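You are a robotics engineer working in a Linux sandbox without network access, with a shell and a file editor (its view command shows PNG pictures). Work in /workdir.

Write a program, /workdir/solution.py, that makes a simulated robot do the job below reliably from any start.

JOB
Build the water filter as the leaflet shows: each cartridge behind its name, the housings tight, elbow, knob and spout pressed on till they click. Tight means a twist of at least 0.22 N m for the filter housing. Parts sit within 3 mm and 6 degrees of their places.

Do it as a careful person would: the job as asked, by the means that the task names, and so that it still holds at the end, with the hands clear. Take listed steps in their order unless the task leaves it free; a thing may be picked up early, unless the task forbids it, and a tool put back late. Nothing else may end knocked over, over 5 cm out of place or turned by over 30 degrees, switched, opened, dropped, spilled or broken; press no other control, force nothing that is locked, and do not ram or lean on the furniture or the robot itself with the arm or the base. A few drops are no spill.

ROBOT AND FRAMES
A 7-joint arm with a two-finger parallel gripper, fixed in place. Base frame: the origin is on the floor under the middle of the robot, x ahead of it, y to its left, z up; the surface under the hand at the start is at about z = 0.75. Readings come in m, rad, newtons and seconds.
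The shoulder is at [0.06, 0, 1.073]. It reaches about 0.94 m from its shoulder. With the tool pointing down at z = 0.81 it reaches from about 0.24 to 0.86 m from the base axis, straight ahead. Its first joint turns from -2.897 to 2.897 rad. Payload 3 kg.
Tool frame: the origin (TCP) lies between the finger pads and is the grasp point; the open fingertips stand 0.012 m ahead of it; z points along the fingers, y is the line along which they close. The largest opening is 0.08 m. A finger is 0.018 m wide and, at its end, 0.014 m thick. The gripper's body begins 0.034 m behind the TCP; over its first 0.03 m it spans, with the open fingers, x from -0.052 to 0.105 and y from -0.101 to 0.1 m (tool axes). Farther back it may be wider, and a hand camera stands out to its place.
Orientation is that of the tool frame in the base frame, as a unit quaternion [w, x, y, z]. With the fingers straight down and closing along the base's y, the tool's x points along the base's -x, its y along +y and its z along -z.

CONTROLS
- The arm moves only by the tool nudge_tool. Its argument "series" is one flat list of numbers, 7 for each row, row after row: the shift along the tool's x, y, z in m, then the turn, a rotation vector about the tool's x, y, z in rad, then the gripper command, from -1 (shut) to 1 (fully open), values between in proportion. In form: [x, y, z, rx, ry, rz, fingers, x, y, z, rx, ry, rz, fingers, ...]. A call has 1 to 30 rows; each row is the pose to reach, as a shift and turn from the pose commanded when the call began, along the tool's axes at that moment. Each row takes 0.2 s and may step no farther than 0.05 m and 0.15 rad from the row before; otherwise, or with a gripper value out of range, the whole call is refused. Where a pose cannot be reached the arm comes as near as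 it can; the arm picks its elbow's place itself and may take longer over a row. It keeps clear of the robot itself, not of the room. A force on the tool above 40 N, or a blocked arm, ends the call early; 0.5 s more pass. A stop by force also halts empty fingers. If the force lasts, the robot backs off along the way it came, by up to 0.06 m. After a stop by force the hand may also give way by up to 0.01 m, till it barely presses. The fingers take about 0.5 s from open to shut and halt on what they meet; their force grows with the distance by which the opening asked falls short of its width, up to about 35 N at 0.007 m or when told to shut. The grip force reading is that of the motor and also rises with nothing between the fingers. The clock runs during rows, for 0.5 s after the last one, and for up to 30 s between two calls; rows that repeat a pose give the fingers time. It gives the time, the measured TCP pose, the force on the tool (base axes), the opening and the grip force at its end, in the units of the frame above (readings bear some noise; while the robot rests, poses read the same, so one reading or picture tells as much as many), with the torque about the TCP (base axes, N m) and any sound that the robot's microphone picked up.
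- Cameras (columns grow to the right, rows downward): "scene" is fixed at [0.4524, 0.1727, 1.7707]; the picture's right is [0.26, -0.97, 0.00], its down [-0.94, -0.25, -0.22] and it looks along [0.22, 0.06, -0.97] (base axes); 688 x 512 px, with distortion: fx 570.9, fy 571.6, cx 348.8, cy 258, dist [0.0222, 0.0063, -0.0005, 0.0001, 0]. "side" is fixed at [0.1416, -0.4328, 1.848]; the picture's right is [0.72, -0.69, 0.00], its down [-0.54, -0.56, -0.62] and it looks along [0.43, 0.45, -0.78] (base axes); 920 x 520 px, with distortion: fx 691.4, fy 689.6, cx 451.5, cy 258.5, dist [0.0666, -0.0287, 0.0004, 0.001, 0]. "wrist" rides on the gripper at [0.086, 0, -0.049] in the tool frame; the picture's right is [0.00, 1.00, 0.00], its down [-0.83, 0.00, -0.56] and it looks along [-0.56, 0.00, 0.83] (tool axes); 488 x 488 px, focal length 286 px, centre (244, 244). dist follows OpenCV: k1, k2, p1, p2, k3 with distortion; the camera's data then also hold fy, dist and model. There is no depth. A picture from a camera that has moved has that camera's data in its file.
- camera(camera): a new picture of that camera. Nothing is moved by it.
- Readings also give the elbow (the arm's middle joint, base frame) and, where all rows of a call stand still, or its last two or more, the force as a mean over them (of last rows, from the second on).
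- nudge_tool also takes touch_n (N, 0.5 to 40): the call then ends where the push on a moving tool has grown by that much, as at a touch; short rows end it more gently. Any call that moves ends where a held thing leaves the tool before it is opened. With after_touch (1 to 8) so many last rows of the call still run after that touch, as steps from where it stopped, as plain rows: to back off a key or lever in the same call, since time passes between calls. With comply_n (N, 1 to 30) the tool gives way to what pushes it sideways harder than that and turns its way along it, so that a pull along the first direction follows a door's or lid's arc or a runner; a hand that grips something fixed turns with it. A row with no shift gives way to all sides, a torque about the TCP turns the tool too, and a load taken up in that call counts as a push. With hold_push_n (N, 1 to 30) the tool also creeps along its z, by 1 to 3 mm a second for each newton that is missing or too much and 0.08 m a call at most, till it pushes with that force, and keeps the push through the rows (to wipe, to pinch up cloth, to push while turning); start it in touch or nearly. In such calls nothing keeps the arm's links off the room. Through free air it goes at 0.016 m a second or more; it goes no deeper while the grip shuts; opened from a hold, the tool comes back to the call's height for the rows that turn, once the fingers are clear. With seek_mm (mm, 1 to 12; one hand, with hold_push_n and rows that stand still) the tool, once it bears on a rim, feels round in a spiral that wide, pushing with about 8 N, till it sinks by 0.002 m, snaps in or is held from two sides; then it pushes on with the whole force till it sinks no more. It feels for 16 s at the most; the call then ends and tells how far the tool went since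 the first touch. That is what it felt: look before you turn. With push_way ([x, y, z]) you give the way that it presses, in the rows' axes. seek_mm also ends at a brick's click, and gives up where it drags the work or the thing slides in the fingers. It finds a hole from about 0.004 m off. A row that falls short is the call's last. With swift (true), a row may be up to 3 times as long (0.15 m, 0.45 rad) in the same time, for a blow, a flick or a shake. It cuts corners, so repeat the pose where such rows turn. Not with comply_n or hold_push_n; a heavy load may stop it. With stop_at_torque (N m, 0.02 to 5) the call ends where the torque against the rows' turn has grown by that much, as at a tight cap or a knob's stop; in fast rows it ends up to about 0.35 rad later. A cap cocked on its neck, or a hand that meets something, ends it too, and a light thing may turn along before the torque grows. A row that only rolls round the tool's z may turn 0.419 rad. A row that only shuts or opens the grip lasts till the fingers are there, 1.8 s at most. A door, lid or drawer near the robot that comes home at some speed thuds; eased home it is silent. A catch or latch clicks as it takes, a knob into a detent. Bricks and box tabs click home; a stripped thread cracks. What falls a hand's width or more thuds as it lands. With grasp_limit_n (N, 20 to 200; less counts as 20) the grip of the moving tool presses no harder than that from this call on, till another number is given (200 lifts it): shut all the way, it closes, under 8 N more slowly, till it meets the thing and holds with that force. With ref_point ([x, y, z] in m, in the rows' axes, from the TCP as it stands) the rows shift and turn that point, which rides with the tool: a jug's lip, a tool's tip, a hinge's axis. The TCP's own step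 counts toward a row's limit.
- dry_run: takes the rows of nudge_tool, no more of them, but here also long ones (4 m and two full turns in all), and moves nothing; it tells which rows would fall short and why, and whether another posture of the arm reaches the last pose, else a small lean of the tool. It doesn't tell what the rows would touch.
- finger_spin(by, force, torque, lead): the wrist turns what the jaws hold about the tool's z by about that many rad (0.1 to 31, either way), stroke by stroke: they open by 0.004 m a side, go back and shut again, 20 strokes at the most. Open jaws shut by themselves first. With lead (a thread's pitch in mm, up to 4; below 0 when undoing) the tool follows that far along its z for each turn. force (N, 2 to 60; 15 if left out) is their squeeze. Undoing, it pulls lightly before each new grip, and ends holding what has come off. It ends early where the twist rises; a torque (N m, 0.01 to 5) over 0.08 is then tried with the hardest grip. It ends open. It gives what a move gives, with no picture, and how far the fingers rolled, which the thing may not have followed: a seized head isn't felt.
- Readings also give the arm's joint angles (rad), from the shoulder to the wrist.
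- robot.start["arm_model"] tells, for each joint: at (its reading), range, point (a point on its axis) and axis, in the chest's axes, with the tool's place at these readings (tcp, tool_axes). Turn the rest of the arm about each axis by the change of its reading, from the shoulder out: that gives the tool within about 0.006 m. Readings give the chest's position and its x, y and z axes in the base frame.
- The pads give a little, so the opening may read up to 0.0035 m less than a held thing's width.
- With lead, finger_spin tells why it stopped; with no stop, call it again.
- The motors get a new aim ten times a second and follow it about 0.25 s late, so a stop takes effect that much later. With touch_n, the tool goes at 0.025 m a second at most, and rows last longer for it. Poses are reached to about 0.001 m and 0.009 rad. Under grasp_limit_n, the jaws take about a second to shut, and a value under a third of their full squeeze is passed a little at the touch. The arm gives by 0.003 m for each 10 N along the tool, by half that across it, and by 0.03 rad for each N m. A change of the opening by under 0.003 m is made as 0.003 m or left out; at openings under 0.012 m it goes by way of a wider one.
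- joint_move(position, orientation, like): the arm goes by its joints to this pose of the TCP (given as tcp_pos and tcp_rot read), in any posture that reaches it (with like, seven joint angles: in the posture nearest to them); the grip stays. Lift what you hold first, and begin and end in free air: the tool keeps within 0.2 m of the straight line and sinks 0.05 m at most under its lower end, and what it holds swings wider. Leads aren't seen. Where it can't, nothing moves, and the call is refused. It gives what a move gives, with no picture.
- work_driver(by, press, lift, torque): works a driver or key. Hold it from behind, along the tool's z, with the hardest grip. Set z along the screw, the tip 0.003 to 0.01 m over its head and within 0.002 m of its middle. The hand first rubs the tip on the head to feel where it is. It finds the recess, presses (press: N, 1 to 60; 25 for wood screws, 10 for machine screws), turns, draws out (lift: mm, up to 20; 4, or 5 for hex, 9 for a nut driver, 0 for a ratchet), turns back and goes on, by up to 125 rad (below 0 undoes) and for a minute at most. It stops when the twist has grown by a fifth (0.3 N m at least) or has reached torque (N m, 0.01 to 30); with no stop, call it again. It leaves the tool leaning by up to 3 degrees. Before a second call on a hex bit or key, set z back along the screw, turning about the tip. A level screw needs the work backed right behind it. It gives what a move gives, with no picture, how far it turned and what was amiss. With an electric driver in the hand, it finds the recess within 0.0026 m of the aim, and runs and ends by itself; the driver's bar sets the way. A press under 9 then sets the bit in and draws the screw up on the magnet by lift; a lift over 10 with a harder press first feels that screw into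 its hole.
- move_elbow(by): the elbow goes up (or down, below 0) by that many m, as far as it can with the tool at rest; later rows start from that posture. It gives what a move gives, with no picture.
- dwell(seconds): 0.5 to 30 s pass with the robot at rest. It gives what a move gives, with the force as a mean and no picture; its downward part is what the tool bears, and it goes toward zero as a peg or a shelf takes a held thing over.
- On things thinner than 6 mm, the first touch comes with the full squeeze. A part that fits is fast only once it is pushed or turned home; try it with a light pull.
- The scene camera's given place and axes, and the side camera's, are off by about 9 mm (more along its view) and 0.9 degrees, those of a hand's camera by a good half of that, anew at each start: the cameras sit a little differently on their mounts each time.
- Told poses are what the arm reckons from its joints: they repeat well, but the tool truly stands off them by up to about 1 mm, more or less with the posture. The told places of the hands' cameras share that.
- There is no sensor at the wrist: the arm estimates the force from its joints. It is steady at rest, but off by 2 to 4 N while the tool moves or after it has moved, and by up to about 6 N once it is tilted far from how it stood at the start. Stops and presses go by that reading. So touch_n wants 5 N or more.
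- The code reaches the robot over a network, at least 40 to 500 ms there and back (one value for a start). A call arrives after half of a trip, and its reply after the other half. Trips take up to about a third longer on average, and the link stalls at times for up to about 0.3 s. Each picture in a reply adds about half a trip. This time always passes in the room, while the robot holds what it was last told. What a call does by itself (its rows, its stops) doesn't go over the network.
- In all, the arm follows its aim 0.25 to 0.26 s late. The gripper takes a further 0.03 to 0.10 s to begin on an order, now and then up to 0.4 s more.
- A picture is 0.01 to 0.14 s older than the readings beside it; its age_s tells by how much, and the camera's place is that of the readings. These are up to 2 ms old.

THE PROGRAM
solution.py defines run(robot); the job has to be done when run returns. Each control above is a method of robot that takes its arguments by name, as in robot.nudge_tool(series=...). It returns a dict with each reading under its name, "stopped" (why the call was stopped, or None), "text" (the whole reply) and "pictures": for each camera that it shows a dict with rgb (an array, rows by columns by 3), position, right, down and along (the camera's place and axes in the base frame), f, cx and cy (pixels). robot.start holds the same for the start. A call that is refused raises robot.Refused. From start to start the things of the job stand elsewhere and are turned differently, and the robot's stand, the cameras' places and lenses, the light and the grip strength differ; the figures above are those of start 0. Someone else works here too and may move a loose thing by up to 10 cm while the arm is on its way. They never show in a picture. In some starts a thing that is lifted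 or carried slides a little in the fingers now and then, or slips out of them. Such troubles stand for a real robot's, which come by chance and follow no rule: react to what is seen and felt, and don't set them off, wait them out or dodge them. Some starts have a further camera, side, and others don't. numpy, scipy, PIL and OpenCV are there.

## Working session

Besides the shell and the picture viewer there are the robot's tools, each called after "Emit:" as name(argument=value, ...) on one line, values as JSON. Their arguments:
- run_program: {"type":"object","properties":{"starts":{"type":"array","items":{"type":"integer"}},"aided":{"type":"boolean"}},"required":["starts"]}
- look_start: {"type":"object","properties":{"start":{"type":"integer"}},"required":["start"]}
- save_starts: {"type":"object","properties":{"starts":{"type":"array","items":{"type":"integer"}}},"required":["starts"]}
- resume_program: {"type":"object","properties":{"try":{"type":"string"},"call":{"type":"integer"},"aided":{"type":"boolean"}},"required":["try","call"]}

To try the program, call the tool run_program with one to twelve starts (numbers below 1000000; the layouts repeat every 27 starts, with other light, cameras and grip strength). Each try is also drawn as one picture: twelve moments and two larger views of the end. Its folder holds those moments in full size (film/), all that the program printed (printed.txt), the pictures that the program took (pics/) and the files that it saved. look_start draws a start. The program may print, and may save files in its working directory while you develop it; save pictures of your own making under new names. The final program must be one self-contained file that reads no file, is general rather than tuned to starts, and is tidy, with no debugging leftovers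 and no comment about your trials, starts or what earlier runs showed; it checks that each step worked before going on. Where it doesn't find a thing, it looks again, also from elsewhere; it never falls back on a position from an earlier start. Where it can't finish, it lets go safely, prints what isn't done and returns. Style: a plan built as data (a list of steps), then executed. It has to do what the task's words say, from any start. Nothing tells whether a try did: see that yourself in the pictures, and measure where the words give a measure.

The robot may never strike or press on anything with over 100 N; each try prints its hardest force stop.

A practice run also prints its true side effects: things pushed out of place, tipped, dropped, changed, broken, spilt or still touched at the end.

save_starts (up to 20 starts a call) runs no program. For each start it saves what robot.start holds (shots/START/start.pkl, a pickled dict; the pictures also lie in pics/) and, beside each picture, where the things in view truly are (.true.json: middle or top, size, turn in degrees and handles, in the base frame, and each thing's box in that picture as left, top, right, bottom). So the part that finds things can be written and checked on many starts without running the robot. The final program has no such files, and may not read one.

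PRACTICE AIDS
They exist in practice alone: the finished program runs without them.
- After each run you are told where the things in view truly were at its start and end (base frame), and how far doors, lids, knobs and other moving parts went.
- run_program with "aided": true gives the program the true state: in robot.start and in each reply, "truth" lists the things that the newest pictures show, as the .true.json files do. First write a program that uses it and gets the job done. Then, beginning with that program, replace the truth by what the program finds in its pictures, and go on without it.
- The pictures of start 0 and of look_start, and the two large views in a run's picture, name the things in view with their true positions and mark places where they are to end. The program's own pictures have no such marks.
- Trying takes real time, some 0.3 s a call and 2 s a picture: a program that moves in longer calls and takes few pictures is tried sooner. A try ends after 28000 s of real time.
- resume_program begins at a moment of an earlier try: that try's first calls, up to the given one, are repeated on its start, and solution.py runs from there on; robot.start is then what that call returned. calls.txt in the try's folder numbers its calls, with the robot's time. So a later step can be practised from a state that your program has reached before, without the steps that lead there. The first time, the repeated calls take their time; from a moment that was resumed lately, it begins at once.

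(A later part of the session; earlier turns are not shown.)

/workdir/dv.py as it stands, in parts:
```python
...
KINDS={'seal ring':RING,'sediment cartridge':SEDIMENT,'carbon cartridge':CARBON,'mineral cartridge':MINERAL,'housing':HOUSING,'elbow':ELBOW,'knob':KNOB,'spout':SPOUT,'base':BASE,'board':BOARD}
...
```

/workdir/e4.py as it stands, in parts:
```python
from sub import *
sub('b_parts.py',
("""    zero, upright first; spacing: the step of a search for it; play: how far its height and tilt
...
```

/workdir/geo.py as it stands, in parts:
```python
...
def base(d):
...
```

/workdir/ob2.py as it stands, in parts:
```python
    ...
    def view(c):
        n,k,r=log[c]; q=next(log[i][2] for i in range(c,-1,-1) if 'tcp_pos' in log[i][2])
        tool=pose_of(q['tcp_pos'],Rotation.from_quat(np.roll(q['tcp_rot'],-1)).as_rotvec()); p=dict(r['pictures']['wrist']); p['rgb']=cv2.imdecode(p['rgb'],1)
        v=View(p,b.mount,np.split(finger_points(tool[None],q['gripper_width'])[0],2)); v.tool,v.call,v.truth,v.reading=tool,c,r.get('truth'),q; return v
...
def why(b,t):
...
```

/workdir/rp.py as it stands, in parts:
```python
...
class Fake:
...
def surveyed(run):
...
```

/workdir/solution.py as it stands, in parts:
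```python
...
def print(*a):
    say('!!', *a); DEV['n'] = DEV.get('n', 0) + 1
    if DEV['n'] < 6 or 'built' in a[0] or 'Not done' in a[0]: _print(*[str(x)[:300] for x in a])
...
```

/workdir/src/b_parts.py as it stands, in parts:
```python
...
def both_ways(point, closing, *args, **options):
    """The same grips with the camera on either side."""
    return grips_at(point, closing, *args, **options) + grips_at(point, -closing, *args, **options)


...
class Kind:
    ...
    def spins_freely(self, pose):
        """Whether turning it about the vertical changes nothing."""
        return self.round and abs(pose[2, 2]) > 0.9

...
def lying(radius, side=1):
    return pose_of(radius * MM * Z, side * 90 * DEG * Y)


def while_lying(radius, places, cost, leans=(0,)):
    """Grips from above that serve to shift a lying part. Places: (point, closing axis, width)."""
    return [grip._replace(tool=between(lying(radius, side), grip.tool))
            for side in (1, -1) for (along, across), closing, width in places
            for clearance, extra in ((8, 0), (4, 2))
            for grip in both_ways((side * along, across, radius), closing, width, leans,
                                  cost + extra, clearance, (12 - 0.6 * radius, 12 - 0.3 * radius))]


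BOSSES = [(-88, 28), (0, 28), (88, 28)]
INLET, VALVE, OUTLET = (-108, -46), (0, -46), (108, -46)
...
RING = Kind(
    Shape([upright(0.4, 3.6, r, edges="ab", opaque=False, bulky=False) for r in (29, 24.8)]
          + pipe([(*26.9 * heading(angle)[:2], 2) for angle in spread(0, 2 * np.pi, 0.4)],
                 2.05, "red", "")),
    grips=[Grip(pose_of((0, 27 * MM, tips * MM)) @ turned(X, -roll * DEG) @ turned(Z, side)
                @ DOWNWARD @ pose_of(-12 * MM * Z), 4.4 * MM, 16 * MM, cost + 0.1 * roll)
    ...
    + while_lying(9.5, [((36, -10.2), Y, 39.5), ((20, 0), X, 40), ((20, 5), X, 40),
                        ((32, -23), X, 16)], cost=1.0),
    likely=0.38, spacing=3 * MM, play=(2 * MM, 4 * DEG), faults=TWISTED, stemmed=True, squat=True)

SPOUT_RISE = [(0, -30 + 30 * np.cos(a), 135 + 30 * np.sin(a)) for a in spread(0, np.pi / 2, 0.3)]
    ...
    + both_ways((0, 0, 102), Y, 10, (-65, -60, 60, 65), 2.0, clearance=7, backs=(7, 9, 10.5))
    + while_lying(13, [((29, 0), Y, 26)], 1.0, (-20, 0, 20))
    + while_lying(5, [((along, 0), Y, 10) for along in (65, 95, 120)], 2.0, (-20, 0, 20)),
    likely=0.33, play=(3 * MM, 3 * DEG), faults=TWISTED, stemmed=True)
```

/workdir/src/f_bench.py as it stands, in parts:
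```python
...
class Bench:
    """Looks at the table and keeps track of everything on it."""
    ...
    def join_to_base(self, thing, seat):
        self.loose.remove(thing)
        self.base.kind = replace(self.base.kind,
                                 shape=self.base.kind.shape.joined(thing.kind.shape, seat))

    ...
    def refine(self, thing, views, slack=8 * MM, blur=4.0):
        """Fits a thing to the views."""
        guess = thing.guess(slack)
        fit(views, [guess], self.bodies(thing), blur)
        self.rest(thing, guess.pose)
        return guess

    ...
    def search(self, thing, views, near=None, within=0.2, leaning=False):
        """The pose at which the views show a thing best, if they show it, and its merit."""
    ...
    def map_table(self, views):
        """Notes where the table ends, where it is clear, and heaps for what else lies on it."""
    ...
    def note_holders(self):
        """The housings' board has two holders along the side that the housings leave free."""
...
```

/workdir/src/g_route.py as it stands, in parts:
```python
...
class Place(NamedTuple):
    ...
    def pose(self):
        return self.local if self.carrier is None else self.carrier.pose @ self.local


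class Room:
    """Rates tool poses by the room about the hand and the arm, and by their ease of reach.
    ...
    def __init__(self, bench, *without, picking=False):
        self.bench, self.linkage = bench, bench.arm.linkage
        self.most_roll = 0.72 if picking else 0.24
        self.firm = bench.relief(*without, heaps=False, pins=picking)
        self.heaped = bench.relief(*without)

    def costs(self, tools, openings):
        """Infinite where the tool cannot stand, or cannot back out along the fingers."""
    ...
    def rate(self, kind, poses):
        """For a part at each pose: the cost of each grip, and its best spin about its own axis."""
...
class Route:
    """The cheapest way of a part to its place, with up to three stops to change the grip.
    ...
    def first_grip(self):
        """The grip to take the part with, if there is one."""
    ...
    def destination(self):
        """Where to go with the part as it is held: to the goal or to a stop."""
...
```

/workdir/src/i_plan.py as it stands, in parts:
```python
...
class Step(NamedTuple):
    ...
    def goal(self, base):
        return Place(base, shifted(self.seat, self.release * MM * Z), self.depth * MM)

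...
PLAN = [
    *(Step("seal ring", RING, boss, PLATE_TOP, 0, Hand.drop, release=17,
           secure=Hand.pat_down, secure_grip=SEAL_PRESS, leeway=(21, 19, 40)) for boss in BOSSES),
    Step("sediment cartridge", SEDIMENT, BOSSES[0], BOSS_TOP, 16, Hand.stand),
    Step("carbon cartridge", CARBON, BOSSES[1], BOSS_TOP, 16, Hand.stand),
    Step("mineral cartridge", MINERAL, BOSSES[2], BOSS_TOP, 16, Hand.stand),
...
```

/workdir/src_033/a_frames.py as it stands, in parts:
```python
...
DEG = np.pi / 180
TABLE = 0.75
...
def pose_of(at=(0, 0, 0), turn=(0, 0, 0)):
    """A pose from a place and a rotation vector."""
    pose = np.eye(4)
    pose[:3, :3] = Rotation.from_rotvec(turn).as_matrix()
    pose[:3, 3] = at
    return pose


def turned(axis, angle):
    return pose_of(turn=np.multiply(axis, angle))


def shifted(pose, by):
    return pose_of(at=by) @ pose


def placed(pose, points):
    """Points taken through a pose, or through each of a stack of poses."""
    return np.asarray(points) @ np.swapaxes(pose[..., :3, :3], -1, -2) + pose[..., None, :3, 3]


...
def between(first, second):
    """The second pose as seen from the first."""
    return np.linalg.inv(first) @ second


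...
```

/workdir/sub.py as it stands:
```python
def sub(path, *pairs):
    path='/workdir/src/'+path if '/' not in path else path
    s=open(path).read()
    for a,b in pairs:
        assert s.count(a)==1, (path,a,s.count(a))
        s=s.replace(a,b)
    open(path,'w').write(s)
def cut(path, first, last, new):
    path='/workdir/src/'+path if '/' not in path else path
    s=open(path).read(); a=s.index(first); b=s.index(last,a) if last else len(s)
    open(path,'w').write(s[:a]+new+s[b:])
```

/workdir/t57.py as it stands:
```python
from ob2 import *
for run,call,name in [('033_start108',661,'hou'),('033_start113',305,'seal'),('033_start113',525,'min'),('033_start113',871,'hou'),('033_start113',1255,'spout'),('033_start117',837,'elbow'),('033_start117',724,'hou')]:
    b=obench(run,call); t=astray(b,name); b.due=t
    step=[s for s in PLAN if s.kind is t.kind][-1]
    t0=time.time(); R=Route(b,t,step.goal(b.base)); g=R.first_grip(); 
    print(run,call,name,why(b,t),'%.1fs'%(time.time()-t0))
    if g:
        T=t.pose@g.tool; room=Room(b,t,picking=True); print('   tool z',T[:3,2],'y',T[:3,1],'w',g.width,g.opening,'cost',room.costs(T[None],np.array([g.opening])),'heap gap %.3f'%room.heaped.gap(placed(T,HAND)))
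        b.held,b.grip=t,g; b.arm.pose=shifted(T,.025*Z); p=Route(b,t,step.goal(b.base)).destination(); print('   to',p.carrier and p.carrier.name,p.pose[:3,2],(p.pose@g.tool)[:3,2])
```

```bash
cd /workdir; export OMP_NUM_THREADS=1; cat src/*.py > solution.py; awk 'length>100 {print FILENAME": "FNR}' src/*.py; python -c "import solution; print(len(solution.PLAN))"; python -m pyflakes solution.py 2>&1 | head; cp -r src src_036; cat t41.py | head -30
```

```text
12
python3.13: No module named pyflakes
from rp import *
import dv
class Stop(Exception): pass
def loc(t): raise Stop
for run in sys.argv[1:]:
    n=int(run.split('start')[1]); t0=time.process_time()
    b=bench_for(run,n); b.locate=loc
    P=pics(run)
    try: b.survey()
    except Stop: pass
    except Exception as e: print(run,'EXC',repr(e)); continue
    T=truth(n); out=[]
    for t in b.loose:
        if not t.found: out.append(f'{t.name} MISSED'); continue
        C=[u for u in T if t.name.split()[0] in u['name'] and 'board' not in u['name']]
        if not C: continue
        e=min(length(t.middle-u['centre']) for u in C)*1000
        if e>5: out.append(f'{t.name} {e:.0f}')
    print(run,len(b.seen),'%.0fs'%(time.process_time()-t0),out,flush=True)
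```

Emit:
run_program(starts=[126,127,128,129,130,131,132,133,134])

```text
start 126: the program ran to its end; ended at 1639 s after 650 calls; force stops 0; side effects: none; picture: runs/036_start126/film.png
truly, at the start (base frame, m): filter base middle [0.683, -0.011, 0.779], turned -8.0 degrees; seal ring middle [0.602, 0.213, 0.768], turned 93.0 degrees; sediment cartridge middle [0.792, 0.324, 0.803], turned 93.0 degrees; seal ring middle [0.7, 0.219, 0.768], turned 93.0 degrees; carbon cartridge middle [0.596, 0.313, 0.803], turned 93.0 degrees; seal ring middle [0.798, 0.224, 0.768], turned 93.0 degrees; mineral cartridge middle [0.694, 0.318, 0.803], turned 93.0 degrees; filter housing middle [0.61, -0.224, 0.822], turned 90.0 degrees; filter housing middle [0.719, -0.226, 0.822], turned -56.0 degrees; filter housing middle [0.806, -0.225, 0.822], turned 90.0 degrees; inlet elbow middle [0.618, -0.33, 0.78], turned -116.0 degrees; valve knob middle [0.71, -0.334, 0.768], turned -2.0 degrees; filter spout middle [0.791, -0.331, 0.844], turned -90.0 degrees
truly, at the end (base frame, m): filter base middle [0.683, -0.01, 0.779], turned -8.0 degrees; seal ring middle [0.599, 0.03, 0.78], turned -80.0 degrees; sediment cartridge middle [0.6, 0.03, 0.837], turned -5.0 degrees; seal ring middle [0.687, 0.017, 0.78], turned 84.0 degrees; carbon cartridge middle [0.686, 0.017, 0.837], turned -170.0 degrees; seal ring middle [0.773, 0.005, 0.78], turned -6.0 degrees; mineral cartridge middle [0.774, 0.005, 0.837], turned 81.0 degrees; filter housing middle [0.6, 0.03, 0.846], turned -82.0 degrees; filter housing middle [0.687, 0.018, 0.846], turned 161.0 degrees; filter housing middle [0.774, 0.005, 0.846], turned -86.0 degrees; inlet elbow middle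 [0.568, -0.05, 0.8], turned -7.0 degrees; valve knob middle [0.676, -0.056, 0.794], turned 140.0 degrees; filter spout middle [0.878, -0.295, 0.764], turned -11.0 degrees; housing board middle [0.707, -0.272, 0.762], turned -90.0 degrees; filter leaflet middle [1.001, -0.02, 0.883], turned -91.0 degrees; checked towel middle [0.704, -0.5, 0.773], its own corners [[0.709, -0.494, 0.751], [0.775, -0.428, 0.756], [0.67, -0.494, 0.78], [0.573, -0.478, 0.751]], 20% lying open
mineral cartridge: it slid through the fingers as it was lifted
housing: it has slid in the fingers
housing: the part slipped from the fingers
housing: the part slipped from the fingers
spout: the part slipped from the fingers
spout: no grip leads to its place
spout: no grip leads to its place
spout: no grip leads to its place
spout: no grip leads to its place
spout: no grip leads to its place
spout: no grip leads to its place
spout: no grip leads to its place
spout: no grip leads to its place
spout: no grip leads to its place
spout: no grip leads to its place
spout: no grip leads to its place
Not done: spout

start 127: the program ran to its end; ended at 1339 s after 498 calls; force stops 0; side effects: none; picture: runs/036_start127/film.png
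truly, at the start (base frame, m): filter base middle [0.499, 0.549, 0.779], turned -44.0 degrees; seal ring middle [0.234, 0.613, 0.768], turned 142.0 degrees; sediment cartridge middle [0.276, 0.829, 0.803], turned 142.0 degrees; seal ring middle [0.294, 0.69, 0.768], turned 142.0 degrees; carbon cartridge middle [0.155, 0.675, 0.803], turned 142.0 degrees; seal ring middle [0.355, 0.768, 0.768], turned 142.0 degrees; mineral cartridge middle [0.216, 0.752, 0.803], turned 142.0 degrees; filter housing middle [0.567, 0.283, 0.822], turned 132.0 degrees; filter housing middle [0.609, 0.357, 0.822], turned -34.0 degrees; filter housing middle [0.713, 0.414, 0.822], turned 132.0 degrees; inlet elbow middle [0.629, 0.196, 0.78], turned -48.0 degrees; valve knob middle [0.714, 0.268, 0.768], turned 8.0 degrees; filter spout middle [0.774, 0.326, 0.844], turned -48.0 degrees
truly, at the end (base frame, m): filter base middle [0.499, 0.549, 0.779], turned -44.0 degrees; seal ring middle [0.519, 0.569, 0.78], turned -4.0 degrees; sediment cartridge middle [0.456, 0.63, 0.837], turned 112.0 degrees; seal ring middle [0.456, 0.631, 0.78], turned -128.0 degrees; carbon cartridge middle [0.519, 0.569, 0.837], turned -158.0 degrees; seal ring middle [0.582, 0.509, 0.78], turned 64.0 degrees; mineral cartridge middle [0.582, 0.508, 0.837], turned 158.0 degrees; filter housing middle [0.582, 0.508, 0.846], turned 135.0 degrees; filter housing middle [0.519, 0.569, 0.846], turned -59.0 degrees; filter housing middle [0.456, 0.631, 0.846], turned 142.0 degrees; inlet elbow middle [0.382, 0.584, 0.8], turned -45.0 degrees; valve knob middle [0.467, 0.516, 0.794], turned 55.0 degrees; filter spout middle [0.526, 0.422, 0.865], turned -45.0 degrees; housing board middle [0.672, 0.313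, 0.762], turned -48.0 degrees; cartridge board middle [0.257, 0.72, 0.758], turned -38.0 degrees; filter leaflet middle [0.637, 0.773, 0.883], turned -43.0 degrees
The water filter is built.

start 128: the program ran to its end; ended at 1436 s after 568 calls; force stops 0; side effects: none; picture: runs/036_start128/film.png
truly, at the start (base frame, m): filter base middle [0.688, 0.096, 0.779], turned -171.0 degrees; seal ring middle [0.566, 0.358, 0.768], turned 96.0 degrees; sediment cartridge middle [0.75, 0.478, 0.803], turned 96.0 degrees; seal ring middle [0.664, 0.368, 0.768], turned 96.0 degrees; carbon cartridge middle [0.576, 0.448, 0.803], turned 128.0 degrees; seal ring middle [0.761, 0.379, 0.768], turned 96.0 degrees; mineral cartridge middle [0.653, 0.468, 0.803], turned 96.0 degrees; filter housing middle [0.57, -0.075, 0.822], turned 89.0 degrees; filter housing middle [0.668, -0.076, 0.822], turned 89.0 degrees; filter housing middle [0.754, -0.074, 0.822], turned 156.0 degrees; inlet elbow middle [0.549, -0.259, 0.77], turned -92.0 degrees; valve knob middle [0.655, -0.182, 0.768], turned 89.0 degrees; filter spout middle [0.751, -0.184, 0.844], turned -91.0 degrees; checked towel middle [0.654, -0.35, 0.773], its own corners [[0.659, -0.344, 0.751], [0.725, -0.278, 0.756], [0.62, -0.344, 0.78], [0.523, -0.328, 0.751]], 20% lying open; housing board middle [0.667, -0.124, 0.762], turned -91.0 degrees
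truly, at the end (base frame, m): filter base middle [0.688, 0.095, 0.779], turned -171.0 degrees; seal ring middle [0.605, 0.054, 0.78], turned -13.0 degrees; sediment cartridge middle [0.779, 0.081, 0.837], turned 0.0 degrees; seal ring middle [0.779, 0.081, 0.78], turned -56.0 degrees; carbon cartridge middle [0.692, 0.068, 0.837], turned 137.0 degrees; seal ring middle [0.692, 0.067, 0.78], turned -105.0 degrees; mineral cartridge middle [0.605, 0.054, 0.837], turned 15.0 degrees; filter housing middle [0.605, 0.054, 0.846], turned -2.0 degrees; filter housing middle [0.779, 0.081, 0.846], turned 118.0 degrees; filter housing middle [0.692, 0.067, 0.846], turned -15.0 degrees; inlet elbow middle [0.786, 0.167, 0.8], turned -172.0 degrees; valve knob middle [0.681, 0.141, 0.794], turned 83.0 degrees; filter spout middle [0.57, 0.151, 0.865], turned -171.0 degrees; cartridge board middle [0.659, 0.416, 0.758], turned -84.0 degrees; filter leaflet middle [0.945, 0.147, 0.883], turned -90.0 degrees
The water filter is built.

start 129: the program ran to its end; ended at 1471 s after 538 calls; force stops 0; side effects: none; picture: runs/036_start129/film.png
truly, at the start (base frame, m): filter base middle [0.637, 0.053, 0.779], turned -177.0 degrees; seal ring middle [0.57, 0.316, 0.768], turned 97.0 degrees; sediment cartridge middle [0.753, 0.439, 0.803], turned 97.0 degrees; seal ring middle [0.668, 0.328, 0.768], turned 97.0 degrees; carbon cartridge middle [0.558, 0.415, 0.803], turned 97.0 degrees; seal ring middle [0.765, 0.34, 0.768], turned 97.0 degrees; mineral cartridge middle [0.655, 0.427, 0.803], turned 97.0 degrees; filter housing middle [0.585, -0.123, 0.822], turned 86.0 degrees; filter housing middle [0.668, -0.125, 0.822], turned 83.0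 degrees; filter housing middle [0.765, -0.137, 0.822], turned 83.0 degrees; inlet elbow middle [0.546, -0.216, 0.78], turned -97.0 degrees; valve knob middle [0.643, -0.229, 0.768], turned 83.0 degrees; filter spout middle [0.738, -0.241, 0.844], turned -97.0 degrees; cartridge board middle [0.662, 0.376, 0.758], turned -83.0 degrees
truly, at the end (base frame, m): filter base middle [0.637, 0.054, 0.779], turned -177.0 degrees; seal ring middle [0.726, 0.029, 0.78], turned 156.0 degrees; sediment cartridge middle [0.726, 0.03, 0.837], turned 54.0 degrees; seal ring middle [0.639, 0.026, 0.78], turned -93.0 degrees; carbon cartridge middle [0.638, 0.026, 0.837], turned 70.0 degrees; seal ring middle [0.551, 0.021, 0.78], turned 54.0 degrees; mineral cartridge middle [0.55, 0.021, 0.837], turned 40.0 degrees; filter housing middle [0.726, 0.03, 0.846], turned 118.0 degrees; filter housing middle [0.638, 0.026, 0.846], turned 63.0 degrees; filter housing middle [0.55, 0.021, 0.846], turned 100.0 degrees; inlet elbow middle [0.741, 0.115, 0.8], turned -176.0 degrees; valve knob middle [0.634, 0.1, 0.794], turned -62.0 degrees; filter spout middle [0.525, 0.121, 0.865], turned -177.0 degrees; cartridge board middle [0.663, 0.375, 0.758], turned -83.0 degrees
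The water filter is built.

start 130: the program ran to its end; ended at 1620 s after 571 calls; force stops 0; side effects: none; picture: runs/036_start130/film.png
truly, at the start (base frame, m): filter base middle [0.628, 0.048, 0.779], turned 10.0 degrees; seal ring middle [0.577, 0.274, 0.768], turned 90.0 degrees; sediment cartridge middle [0.773, 0.374, 0.803], turned 90.0 degrees; seal ring middle [0.675, 0.274, 0.768], turned 90.0 degrees; carbon cartridge middle [0.577, 0.374, 0.803], turned 90.0 degrees; seal ring middle [0.773, 0.274, 0.768], turned 90.0 degrees; mineral cartridge middle [0.675, 0.374, 0.803], turned 90.0 degrees; filter housing middle [0.588, -0.196, 0.822], turned -136.0 degrees; filter housing middle [0.694, -0.191, 0.822], turned -110.0 degrees; filter housing middle [0.773, -0.179, 0.822], turned 90.0 degrees; inlet elbow middle [0.565, -0.286, 0.78], turned -90.0 degrees; valve knob middle [0.663, -0.286, 0.768], turned 90.0 degrees; filter spout middle [0.757, -0.287, 0.768], turned -117.0 degrees; napkin middle [0.617, 0.514, 0.77], its own corners [[0.641, 0.493, 0.751], [0.505, 0.486, 0.77], [0.535, 0.532, 0.814], [0.758, 0.534, 0.756]], 21% lying open; cartridge board middle [0.675, 0.322, 0.758], turned -90.0 degrees
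truly, at the end (base frame, m): filter base middle [0.627, 0.048, 0.779], turned 11.0 degrees; seal ring middle [0.535, 0.059, 0.78], turned 69.0 degrees; sediment cartridge middle [0.536, 0.058, 0.837], turned -19.0 degrees; seal ring middle [0.622, 0.076, 0.78], turned 116.0 degrees; carbon cartridge middle [0.622, 0.074, 0.837], turned -139.0 degrees; seal ring middle [0.707, 0.092, 0.78], turned -63.0 degrees; mineral cartridge middle [0.707, 0.092, 0.837], turned 116.0 degrees; filter housing middle [0.535, 0.058, 0.846], turned 10.0 degrees; filter housing middle [0.622, 0.075, 0.846], turned 52.0 degrees; filter housing middle [0.708, 0.092, 0.846], turned -135.0 degrees; inlet elbow middle [0.532, -0.028, 0.8], turned 11.0 degrees; valve knob middle [0.636, 0.003, 0.794], turned -93.0 degrees; filter spout middle [0.747, -0.003, 0.865], turned 12.0 degrees; filter leaflet middle [0.948, 0.004, 0.883], turned -89.0 degrees; housing board middle [0.675, -0.228, 0.762], turned -90.0 degrees
housing: the part slipped from the fingers
The water filter is built.

start 131: the program ran to its end; ended at 1332 s after 541 calls; force stops 0; side effects: none; picture: runs/036_start131/film.png
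truly, at the start (base frame, m): filter base middle [0.679, 0.043, 0.779], turned 8.0 degrees; seal ring middle [0.577, 0.324, 0.768], turned 90.0 degrees; sediment cartridge middle [0.779, 0.435, 0.803], turned 38.0 degrees; seal ring middle [0.675, 0.324, 0.768], turned 90.0 degrees; carbon cartridge middle [0.561, 0.437, 0.803], turned -72.0 degrees; seal ring middle [0.773, 0.324, 0.768], turned 90.0 degrees; mineral cartridge middle [0.69, 0.436, 0.803], turned -130.0 degrees; filter housing middle [0.577, -0.13, 0.822], turned 90.0 degrees; filter housing middle [0.675, -0.13, 0.822], turned 90.0 degrees; filter housing middle [0.768, -0.119, 0.822], turned 168.0 degrees; inlet elbow middle [0.565, -0.236, 0.78], turned -90.0 degrees; valve knob middle [0.663, -0.236, 0.768], turned 90.0 degrees; filter spout middle [0.759, -0.237, 0.844], turned -90.0 degrees; housing board middle [0.675, -0.178, 0.762], turned -90.0 degrees
truly, at the end (base frame, m): filter base middle [0.678, 0.043, 0.779], turned 8.0 degrees; seal ring middle [0.587, 0.058, 0.78], turned -96.0 degrees; sediment cartridge middle [0.588, 0.058, 0.837], turned -58.0 degrees; seal ring middle [0.675, 0.072, 0.78], turned -23.0 degrees; carbon cartridge middle [0.675, 0.07, 0.837], turned -49.0 degrees; seal ring middle [0.762, 0.084, 0.78], turned 85.0 degrees; mineral cartridge middle [0.761, 0.084, 0.837], turned 72.0 degrees; filter housing middle [0.587, 0.059, 0.846], turned 85.0 degrees; filter housing middle [0.674, 0.071, 0.846], turned -37.0 degrees; filter housing middle [0.762, 0.084, 0.846], turned 58.0 degrees; inlet elbow middle [0.579, -0.028, 0.8], turned 7.0 degrees; valve knob middle [0.685, -0.002, 0.794], turned -111.0 degrees; filter spout middle [0.796, -0.013, 0.865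], turned 8.0 degrees; filter leaflet middle [0.945, 0.097, 0.883], turned -90.0 degrees; housing board middle [0.675, -0.178, 0.762], turned -90.0 degrees
seal ring: the part slipped from the fingers
The water filter is built.

start 132: the program ran to its end; ended at 1313 s after 501 calls; force stops 0; side effects: none; picture: runs/036_start132/film.png
truly, at the start (base frame, m): filter base middle [0.669, 0.051, 0.779], turned -160.0 degrees; seal ring middle [0.556, 0.276, 0.768], turned 92.0 degrees; sediment cartridge middle [0.744, 0.373, 0.803], turned 60.0 degrees; seal ring middle [0.654, 0.279, 0.768], turned 92.0 degrees; carbon cartridge middle [0.553, 0.376, 0.803], turned 92.0 degrees; seal ring middle [0.752, 0.282, 0.768], turned 92.0 degrees; mineral cartridge middle [0.634, 0.378, 0.803], turned 42.0 degrees; filter housing middle [0.581, -0.171, 0.822], turned 79.0 degrees; filter housing middle [0.67, -0.162, 0.822], turned -86.0 degrees; filter housing middle [0.761, -0.193, 0.822], turned 85.0 degrees; inlet elbow middle [0.545, -0.281, 0.78], turned -95.0 degrees; valve knob middle [0.656, -0.31, 0.768], turned -85.0 degrees; filter spout middle [0.738, -0.298, 0.844], turned -95.0 degrees; napkin middle [0.617, 0.514, 0.77], its own corners [[0.641, 0.493, 0.751], [0.505, 0.486, 0.77], [0.535, 0.532, 0.814], [0.758, 0.534, 0.756]], 21% lying open; cartridge board middle [0.653, 0.327, 0.758], turned -88.0 degrees
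truly, at the end (base frame, m): filter base middle [0.668, 0.051, 0.779], turned -160.0 degrees; seal ring middle [0.595, -0.005, 0.78], turned 126.0 degrees; sediment cartridge middle [0.761, 0.056, 0.837], turned 65.0 degrees; seal ring middle [0.76, 0.056, 0.78], turned -89.0 degrees; carbon cartridge middle [0.679, 0.025, 0.837], turned 52.0 degrees; seal ring middle [0.678, 0.025, 0.78], turned 54.0 degrees; mineral cartridge middle [0.595, -0.006, 0.837], turned -117.0 degrees; filter housing middle [0.678, 0.025, 0.846], turned -93.0 degrees; filter housing middle [0.761, 0.055, 0.846], turned -160.0 degrees; filter housing middle [0.596, -0.005, 0.846], turned -66.0 degrees; inlet elbow middle [0.75, 0.141, 0.8], turned -160.0 degrees; valve knob middle [0.652, 0.094, 0.794], turned -169.0 degrees; filter spout middle [0.542, 0.082, 0.865], turned -160.0 degrees; cartridge board middle [0.653, 0.327, 0.758], turned -88.0 degrees
The water filter is built.

start 133: the program ran to its end; ended at 1448 s after 551 calls; force stops 0; side effects: none; picture: runs/036_start133/film.png
truly, at the start (base frame, m): filter base middle [0.691, 0.003, 0.779], turned 179.0 degrees; seal ring middle [0.598, 0.255, 0.768], turned 96.0 degrees; sediment cartridge middle [0.782, 0.375, 0.803], turned 96.0 degrees; seal ring middle [0.695, 0.266, 0.768], turned 96.0 degrees; carbon cartridge middle [0.606, 0.346, 0.803], turned 101.0 degrees; seal ring middle [0.793, 0.276, 0.768], turned 96.0 degrees; mineral cartridge middle [0.685, 0.365, 0.803], turned 96.0 degrees; filter housing middle [0.603, -0.209, 0.822], turned 98.0 degrees; filter housing middle [0.714, -0.19, 0.822], turned -175.0 degrees; filter housing middle [0.797, -0.181, 0.822], turned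 98.0 degrees; inlet elbow middle [0.606, -0.315, 0.78], turned -82.0 degrees; valve knob middle [0.703, -0.302, 0.768], turned 98.0 degrees; filter spout middle [0.804, -0.292, 0.768], turned -99.0 degrees; cartridge board middle [0.69, 0.313, 0.758], turned -84.0 degrees
truly, at the end (base frame, m): filter base middle [0.69, 0.004, 0.779], turned 179.0 degrees; seal ring middle [0.601, -0.024, 0.78], turned 37.0 degrees; sediment cartridge middle [0.778, -0.026, 0.837], turned 94.0 degrees; seal ring middle [0.69, -0.024, 0.78], turned -2.0 degrees; carbon cartridge middle [0.69, -0.025, 0.837], turned 86.0 degrees; seal ring middle [0.777, -0.026, 0.78], turned 5.0 degrees; mineral cartridge middle [0.602, -0.024, 0.837], turned 5.0 degrees; filter housing middle [0.777, -0.026, 0.846], turned 67.0 degrees; filter housing middle [0.689, -0.024, 0.846], turned -161.0 degrees; filter housing middle [0.601, -0.023, 0.846], turned -19.0 degrees; inlet elbow middle [0.799, 0.058, 0.8], turned 179.0 degrees; valve knob middle [0.69, 0.05, 0.794], turned 113.0 degrees; filter spout middle [0.582, 0.077, 0.865], turned -180.0 degrees; cartridge board middle [0.69, 0.313, 0.758], turned -84.0 degrees
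The water filter is built.

start 134: the program ran to its end; ended at 1647 s after 550 calls; force stops 0; side effects: none; picture: runs/036_start134/film.png
truly, at the start (base frame, m): filter base middle [0.702, 0.129, 0.779], turned 177.0 degrees; seal ring middle [0.602, 0.352, 0.768], turned 95.0 degrees; sediment cartridge middle [0.789, 0.467, 0.803], turned 95.0 degrees; seal ring middle [0.7, 0.36, 0.768], turned 95.0 degrees; carbon cartridge middle [0.594, 0.452, 0.803], turned 95.0 degrees; seal ring middle [0.797, 0.367, 0.768], turned 95.0 degrees; mineral cartridge middle [0.692, 0.459, 0.803], turned 95.0 degrees; filter housing middle [0.606, -0.08, 0.822], turned 94.0 degrees; filter housing middle [0.704, -0.074, 0.822], turned 94.0 degrees; filter housing middle [0.816, -0.053, 0.822], turned 3.0 degrees; inlet elbow middle [0.601, -0.187, 0.78], turned -86.0 degrees; valve knob middle [0.699, -0.18, 0.768], turned 94.0 degrees; filter spout middle [0.795, -0.174, 0.844], turned -86.0 degrees; housing board middle [0.707, -0.121, 0.762], turned -86.0 degrees; checked towel middle [0.704, -0.35, 0.773], its own corners [[0.709, -0.344, 0.751], [0.775, -0.278, 0.756], [0.67, -0.344, 0.78], [0.573, -0.328, 0.751]], 20% lying open
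truly, at the end (base frame, m): filter base middle [0.63, 0.09, 0.779], turned 176.0 degrees; seal ring middle [0.716, 0.056, 0.78], turned -52.0 degrees; sediment cartridge middle [0.716, 0.056, 0.837], turned 30.0 degrees; seal ring middle [0.628, 0.063, 0.78], turned 179.0 degrees; carbon cartridge middle [0.628, 0.062, 0.837], turned 15.0 degrees; seal ring middle [0.54, 0.069, 0.78], turned 92.0 degrees; mineral cartridge middle [0.541, 0.069, 0.837], turned 45.0 degrees; filter housing middle [0.628, 0.062, 0.846], turned -43.0 degrees; filter housing middle [0.716, 0.056, 0.846], turned 5.0 degrees; filter housing middle [0.54, 0.069, 0.846], turned -82.0 degrees; inlet elbow middle [0.742, 0.138, 0.8], turned 177.0 degrees; valve knob middle [0.634, 0.136, 0.794], turned -62.0 degrees; filter spout middle [0.528, 0.171, 0.865], turned 176.0 degrees; cartridge board middle [0.696, 0.407, 0.758], turned -85.0 degrees
The water filter is built.
```

Emit:
save_starts(starts=[126])

```text
shots/126: start.pkl, pics/000_scene.true.json, pics/000_wrist.true.json, pics/000_side.true.json
```

```bash
cd /workdir; export OMP_NUM_THREADS=1; cat pm.py; tail -95 runs/036_start126/calls.txt | grep camera | tr '\n' ';'; python pm.py 036_start126 560 590
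```

```text
import glob,re,sys,json,numpy as np
from PIL import Image, ImageDraw
run=sys.argv[1]; lo,hi=int(sys.argv[2]),int(sys.argv[3])
cams=[int(l.split()[0]) for l in open(f'runs/{run}/calls.txt') if l.strip().endswith('camera')]
P=sorted([p for p in glob.glob(f'runs/{run}/pics/*.png') if not p.split('/')[-1].startswith('000')],key=lambda p:int(p.split('/')[-1].split('_')[0]))
print(len(cams),len(P))
ims=[]
for c,p in zip(cams,P):
    if lo<=c<=hi:
        j=json.load(open(p[:-4]+'.json')); print(c,p,j['position'],j['along'])
        im=Image.open(p).convert('RGB').resize((400,400)); ImageDraw.Draw(im).text((4,4),str(c),fill='yellow'); ims.append(im)
cols=4; W=Image.new('RGB',(400*cols,400*((len(ims)+cols-1)//cols)))
for i,im in enumerate(ims): W.paste(im,(400*(i%cols),400*(i//cols)))
W.save('viz/m.png')
557 1379.1 s camera;560 1385.9 s camera;562 1391.3 s camera;567 1403.9 s camera;571 1408.6 s camera;573 1410.3 s camera;578 1423.0 s camera;581 1432.1 s camera;583 1442.0 s camera;586 1450.5 s camera;590 1462.0 s camera;593 1468.6 s camera;597 1480.9 s camera;600 1487.7 s camera;603 1499.4 s camera;606 1505.4 s camera;609 1516.1 s camera;611 1521.9 s camera;614 1534.0 s camera;617 1540.8 s camera;621 1553.7 s camera;623 1559.0 s camera;626 1570.1 s camera;628 1576.1 s camera;632 1588.8 s camera;635 1595.6 s camera;639 1608.5 s camera;642 1614.8 s camera;646 1626.4 s camera;649 1633.1 s camera;158 158
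560 runs/036_start126/pics/611_wrist.png [0.7908, -0.4183, 1.1138] [-0.1821, 0.4163, -0.8908]
562 runs/036_start126/pics/614_wrist.png [0.7917, -0.1742, 1.0783] [-0.2291, -0.5651, -0.7926]
567 runs/036_start126/pics/619_wrist.png [0.8059, -0.3242, 1.0072] [0.0653, -0.1786, -0.9818]
571 runs/036_start126/pics/623_wrist.png [0.8067, -0.3535, 0.9791] [0.0589, -0.1711, -0.9834]
573 runs/036_start126/pics/625_wrist.png [0.8069, -0.354, 1.0037] [0.0585, -0.1709, -0.9836]
578 runs/036_start126/pics/630_wrist.png [0.7883, -0.3382, 1.0935] [-0.108, 0.4886, -0.8658]
581 runs/036_start126/pics/633_wrist.png [0.6537, -0.0984, 1.0515] [0.5485, -0.4785, -0.6857]
583 runs/036_start126/pics/635_wrist.png [0.7657, -0.1828, 1.0] [0.4772, -0.5533, -0.6829]
586 runs/036_start126/pics/638_wrist.png [0.7666, -0.406, 0.9996] [0.3814, 0.592, -0.7099]
590 runs/036_start126/pics/642_wrist.png [0.7659, -0.4051, 1.002] [0.3807, 0.5861, -0.7153]
```

View /workdir/viz/m.png

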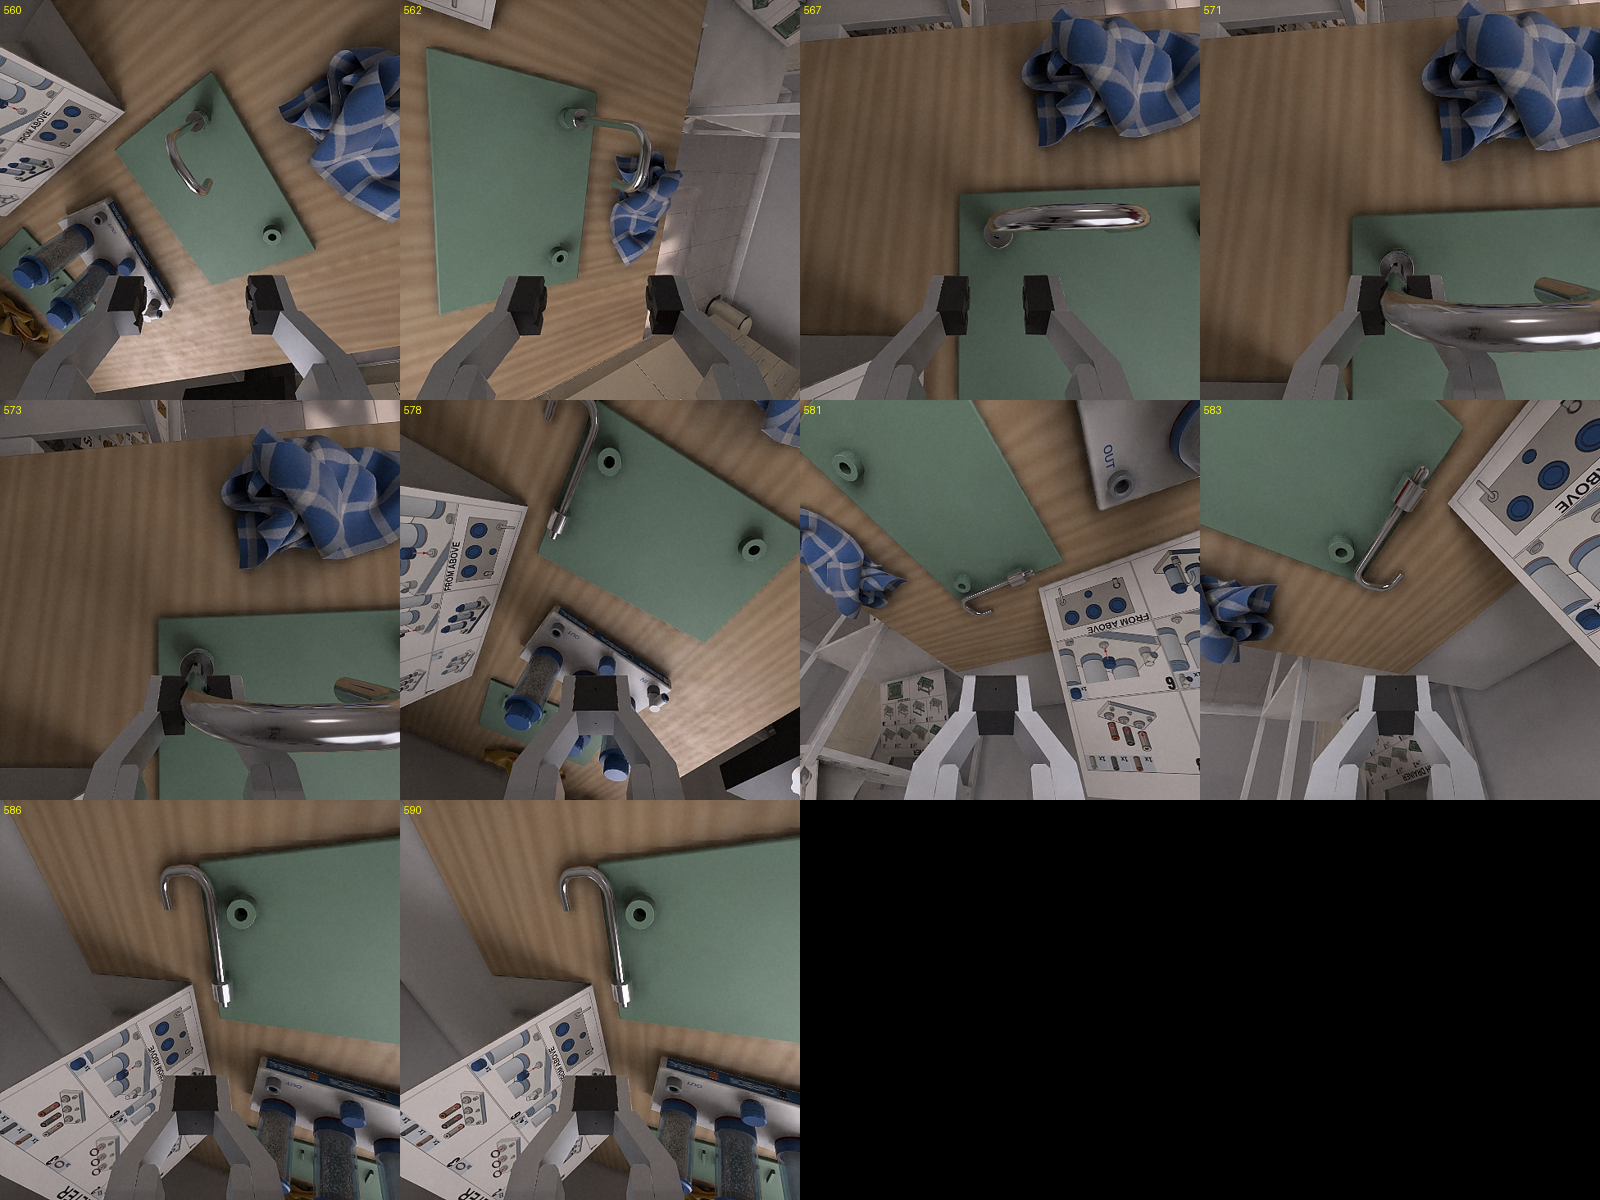

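```bash
cd /workdir; export OMP_NUM_THREADS=1; cat > t61.py <<'EOF'
from rp import *
b=Bench(Fake(126),[]); b.base.pose=pose_of((0.6,0.45,TABLE)); b.base.found=True
L=b.arm.linkage; room=Room(b,picking=True)
for name,kind in KINDS.items():
    if name in ('base','board','carbon cartridge','mineral cartridge'): continue
    for k,rest in enumerate(kind.rests[:4]):
        if kind.stemmed and k==0 or kind is RING and k: continue
        out=[]
        for yaw in (0,) if kind.spins_freely(rest) else range(0,360,30):
            R=turned(Z,yaw*DEG)@rest; P=placed(R,kind.shape.skin); R=shifted(R,-np.r_[(P.min(0)+P.max(0))[:2]/2,P[:,2].min()])
            rs=np.arange(.74,1.02,.01); c=room.rate(kind,[shifted(R,[L.shoulder[0]+r,0,TABLE]) for r in rs])[0].min(1)
            out.append(int(round(100*rs[c<20].max())) if (c<20).any() else 0)
        print(name[:8],k,len(kind.grips),out)
EOF
python t61.py
```

```text
seal rin 0 28 [83]
sediment 0 86 [90]
sediment 1 86 [91, 91, 87, 84, 86, 90, 91, 90, 86, 84, 87, 91]
housing 0 83 [91]
housing 1 83 [92, 91, 87, 87, 88, 92, 93, 92, 88, 87, 87, 91]
elbow 1 248 [88, 87, 83, 80, 84, 88, 90, 89, 84, 80, 84, 88]
elbow 2 248 [90, 88, 84, 80, 83, 87, 88, 88, 84, 80, 84, 89]
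elbow 3 248 [89, 88, 84, 78, 84, 88, 89, 88, 84, 78, 84, 88]
knob 0 93 [88]
knob 1 93 [89, 88, 86, 84, 86, 88, 89, 88, 86, 84, 86, 88]
knob 2 93 [88]
spout 1 254 [90, 89, 86, 82, 85, 91, 91, 88, 82, 76, 83, 87]
spout 2 254 [91, 90, 85, 82, 86, 89, 90, 87, 83, 76, 82, 89]
spout 3 254 [91, 90, 86, 82, 86, 91, 92, 89, 83, 76, 83, 88]
```

```bash
cd /workdir; export OMP_NUM_THREADS=1; cat > e7.py <<'EOF'
from sub import *
cut('b_parts.py','def while_lying','BOSSES = ','''def while_lying(radius, places, cost, leans=(0,), rolls=(0,)):
    """Grips that serve to shift a lying part. Places: (point, closing axis, width)."""
    return [grip._replace(tool=turned(Z, roll * DEG) @ between(lying(radius, side), grip.tool))
            for side in (1, -1) for (along, across), closing, width in places
            for clearance, extra in ((8, 0), (4, 2)) for roll in rolls
            for grip in both_ways((side * along, across, radius), closing, width, leans,
                                  cost + extra, clearance, (12 - 0.6 * radius, 12 - 0.3 * radius))]


''')
sub('b_parts.py',
("""                        ((32, -23), X, 16)], cost=1.0),
""","""                        ((32, -23), X, 16)], cost=1.0)
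    + while_lying(9.5, [((20, 0), X, 40)], 2.0, (-30, 30)),
"""),
("""    + while_lying(13, [((29, 0), Y, 26)], 1.0, (-20, 0, 20))
""","""    + while_lying(13, [((29, 0), Y, 26)], 1.0, (-20, 0, 20), (-22, -13, 0, 13, 22))
    + while_lying(5, [((95, 0), Y, 10)], 3.0, (-20, 20), (-13, 13))
"""))
EOF
python e7.py; python t61.py | grep "elbow\|spout"
cat > t62.py <<'EOF'
from rp import *
import ob2
b=surveyed('036_start126'); print([t.found for t in b.loose]); b.note_holders()
V=[b.view(c,0) for c in (583,586)]; t=b.loose[-1]; t.astray=True
for st,x in zip(PLAN[:-1],b.loose[:-1]): b.join_to_base(x,st.seat)
p,m=b.search(t,V,np.array([.87,-.29,.77])); t.pose=p; b.refine(t,V); print(t.middle,m,t.pose[:3,:3]); print(ob2.why(b,t))
b.map_table([b.view(c,0) for c in (560,562,578,581,583,586)]); b.due=t; t0=time.time()
g=Route(b,t,PLAN[-1].goal(b.base)).first_grip(); print(time.time()-t0)
if g: T=t.pose@g.tool; print(T,g[1:],Room(b,t,picking=True).costs(T[None],np.array([g.opening])))
EOF
python t62.py
```

```text
elbow 1 280 [88, 87, 87, 88, 84, 88, 90, 89, 85, 86, 84, 88]
elbow 2 280 [90, 88, 86, 88, 83, 87, 88, 88, 86, 86, 84, 89]
elbow 3 280 [89, 88, 84, 78, 84, 88, 89, 88, 84, 78, 84, 88]
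spout 1 510 [90, 91, 89, 86, 87, 91, 91, 88, 84, 80, 86, 89]
spout 2 510 [91, 90, 87, 86, 89, 91, 90, 89, 86, 80, 84, 89]
spout 3 510 [91, 92, 90, 86, 86, 91, 92, 89, 83, 80, 87, 90]
[True, True, True, True, True, True, True, True, True, True, True, True]
[ 0.878 -0.294  0.764] 0.8771767741175203 [[ 0.212 -0.977  0.019]
 [-0.033 -0.026 -0.999]
 [ 0.977  0.211 -0.038]]
[np.int64(254), np.int64(254), np.int64(8), np.int64(8), np.int64(8), np.int64(8), np.float64(3.7)]
2.8590104579925537
```

```bash
cd /workdir; export OMP_NUM_THREADS=1; sed -i 's/0.72 if picking else 0.24/0.72 if picking else 0.4/' src/g_route.py; cat >> t62.py <<'EOF'
if g:
    b.held,b.grip=t,g; b.arm.pose=shifted(T,.025*Z); t0=time.time(); p=Route(b,t,PLAN[-1].goal(b.base)).destination(); print('   to',p.carrier and p.carrier.name,p.pose[:3,2],(p.pose@g.tool)[:3,2],time.time()-t0)
EOF
python t62.py; python t57.py 2>&1 | cut -c1-150
```

```text
[True, True, True, True, True, True, True, True, True, True, True, True]
[ 0.878 -0.294  0.764] 0.8771767741175203 [[ 0.212 -0.977  0.019]
 [-0.033 -0.026 -0.999]
 [ 0.977  0.211 -0.038]]
[np.int64(254), np.int64(254), np.int64(8), np.int64(8), np.int64(8), np.int64(8), np.float64(3.7)]
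2.718360424041748
033_start108 661 hou [np.int64(572), np.int64(472), np.int64(254), np.int64(4), np.int64(0), np.int64(0), np.float64(inf)] 0.8s
033_start113 305 seal [np.int64(542), np.int64(424), np.int64(86), np.int64(48), np.int64(45), np.int64(45), np.float64(0.5)] 2.2s
   tool z [-0.08  -0.179 -0.981] y [-0.564  0.819 -0.104] w 0.0044 0.0184 cost [0.54] heap gap 0.022
   to None [-0.5    0.     0.866] [-0.235  0.257 -0.937]
033_start113 525 min [np.int64(636), np.int64(524), np.int64(200), np.int64(30), np.int64(0), np.int64(0), np.float64(inf)] 0.7s
033_start113 871 hou [np.int64(576), np.int64(472), np.int64(382), np.int64(48), np.int64(38), np.int64(36), np.float64(1.1)] 2.6s
   tool z [-0.013  0.259 -0.966] y [ 0.081 -0.962 -0.259] w 0.0565 0.0645 cost [1.114] heap gap 0.022
   to None [0.866 0.5   0.   ] [ 0.  0. -1.]
033_start113 1255 spout [np.int64(254), np.int64(254), np.int64(216), np.int64(102), np.int64(102), np.int64(75), np.float64(0.1)] 3.5s
   tool z [ 0.029 -0.072 -0.997] y [-0.92   0.389 -0.055] w 0.026000000000000002 0.042 cost [0.14] heap gap 0.022
   to None [ 0.998  0.    -0.063] [-0.061  0.225 -0.972]
033_start117 837 elbow [np.int64(24), np.int64(24), np.int64(24), np.int64(8), np.int64(5), np.int64(4), np.float64(2.1)] 5.2s
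   tool z [ 0.285 -0.447 -0.848] y [0.958 0.101 0.269] w 0.0395 0.0535 cost [4.761] heap gap 0.006
   to None [ 0.866  0.    -0.5  ] [ 0.5   -0.    -0.866]
033_start117 724 hou [np.int64(576), np.int64(472), np.int64(256), np.int64(82), np.int64(1), np.int64(1), np.float64(16.2)] 1.9s
   tool z [ 0.045  0.698 -0.715] y [ 0.998 -0.065 -0.   ] w 0.0565 0.0645 cost [16.23] heap gap -0.053
   to None [0.5   0.866 0.   ] [ 0.354  0.612 -0.707]
```

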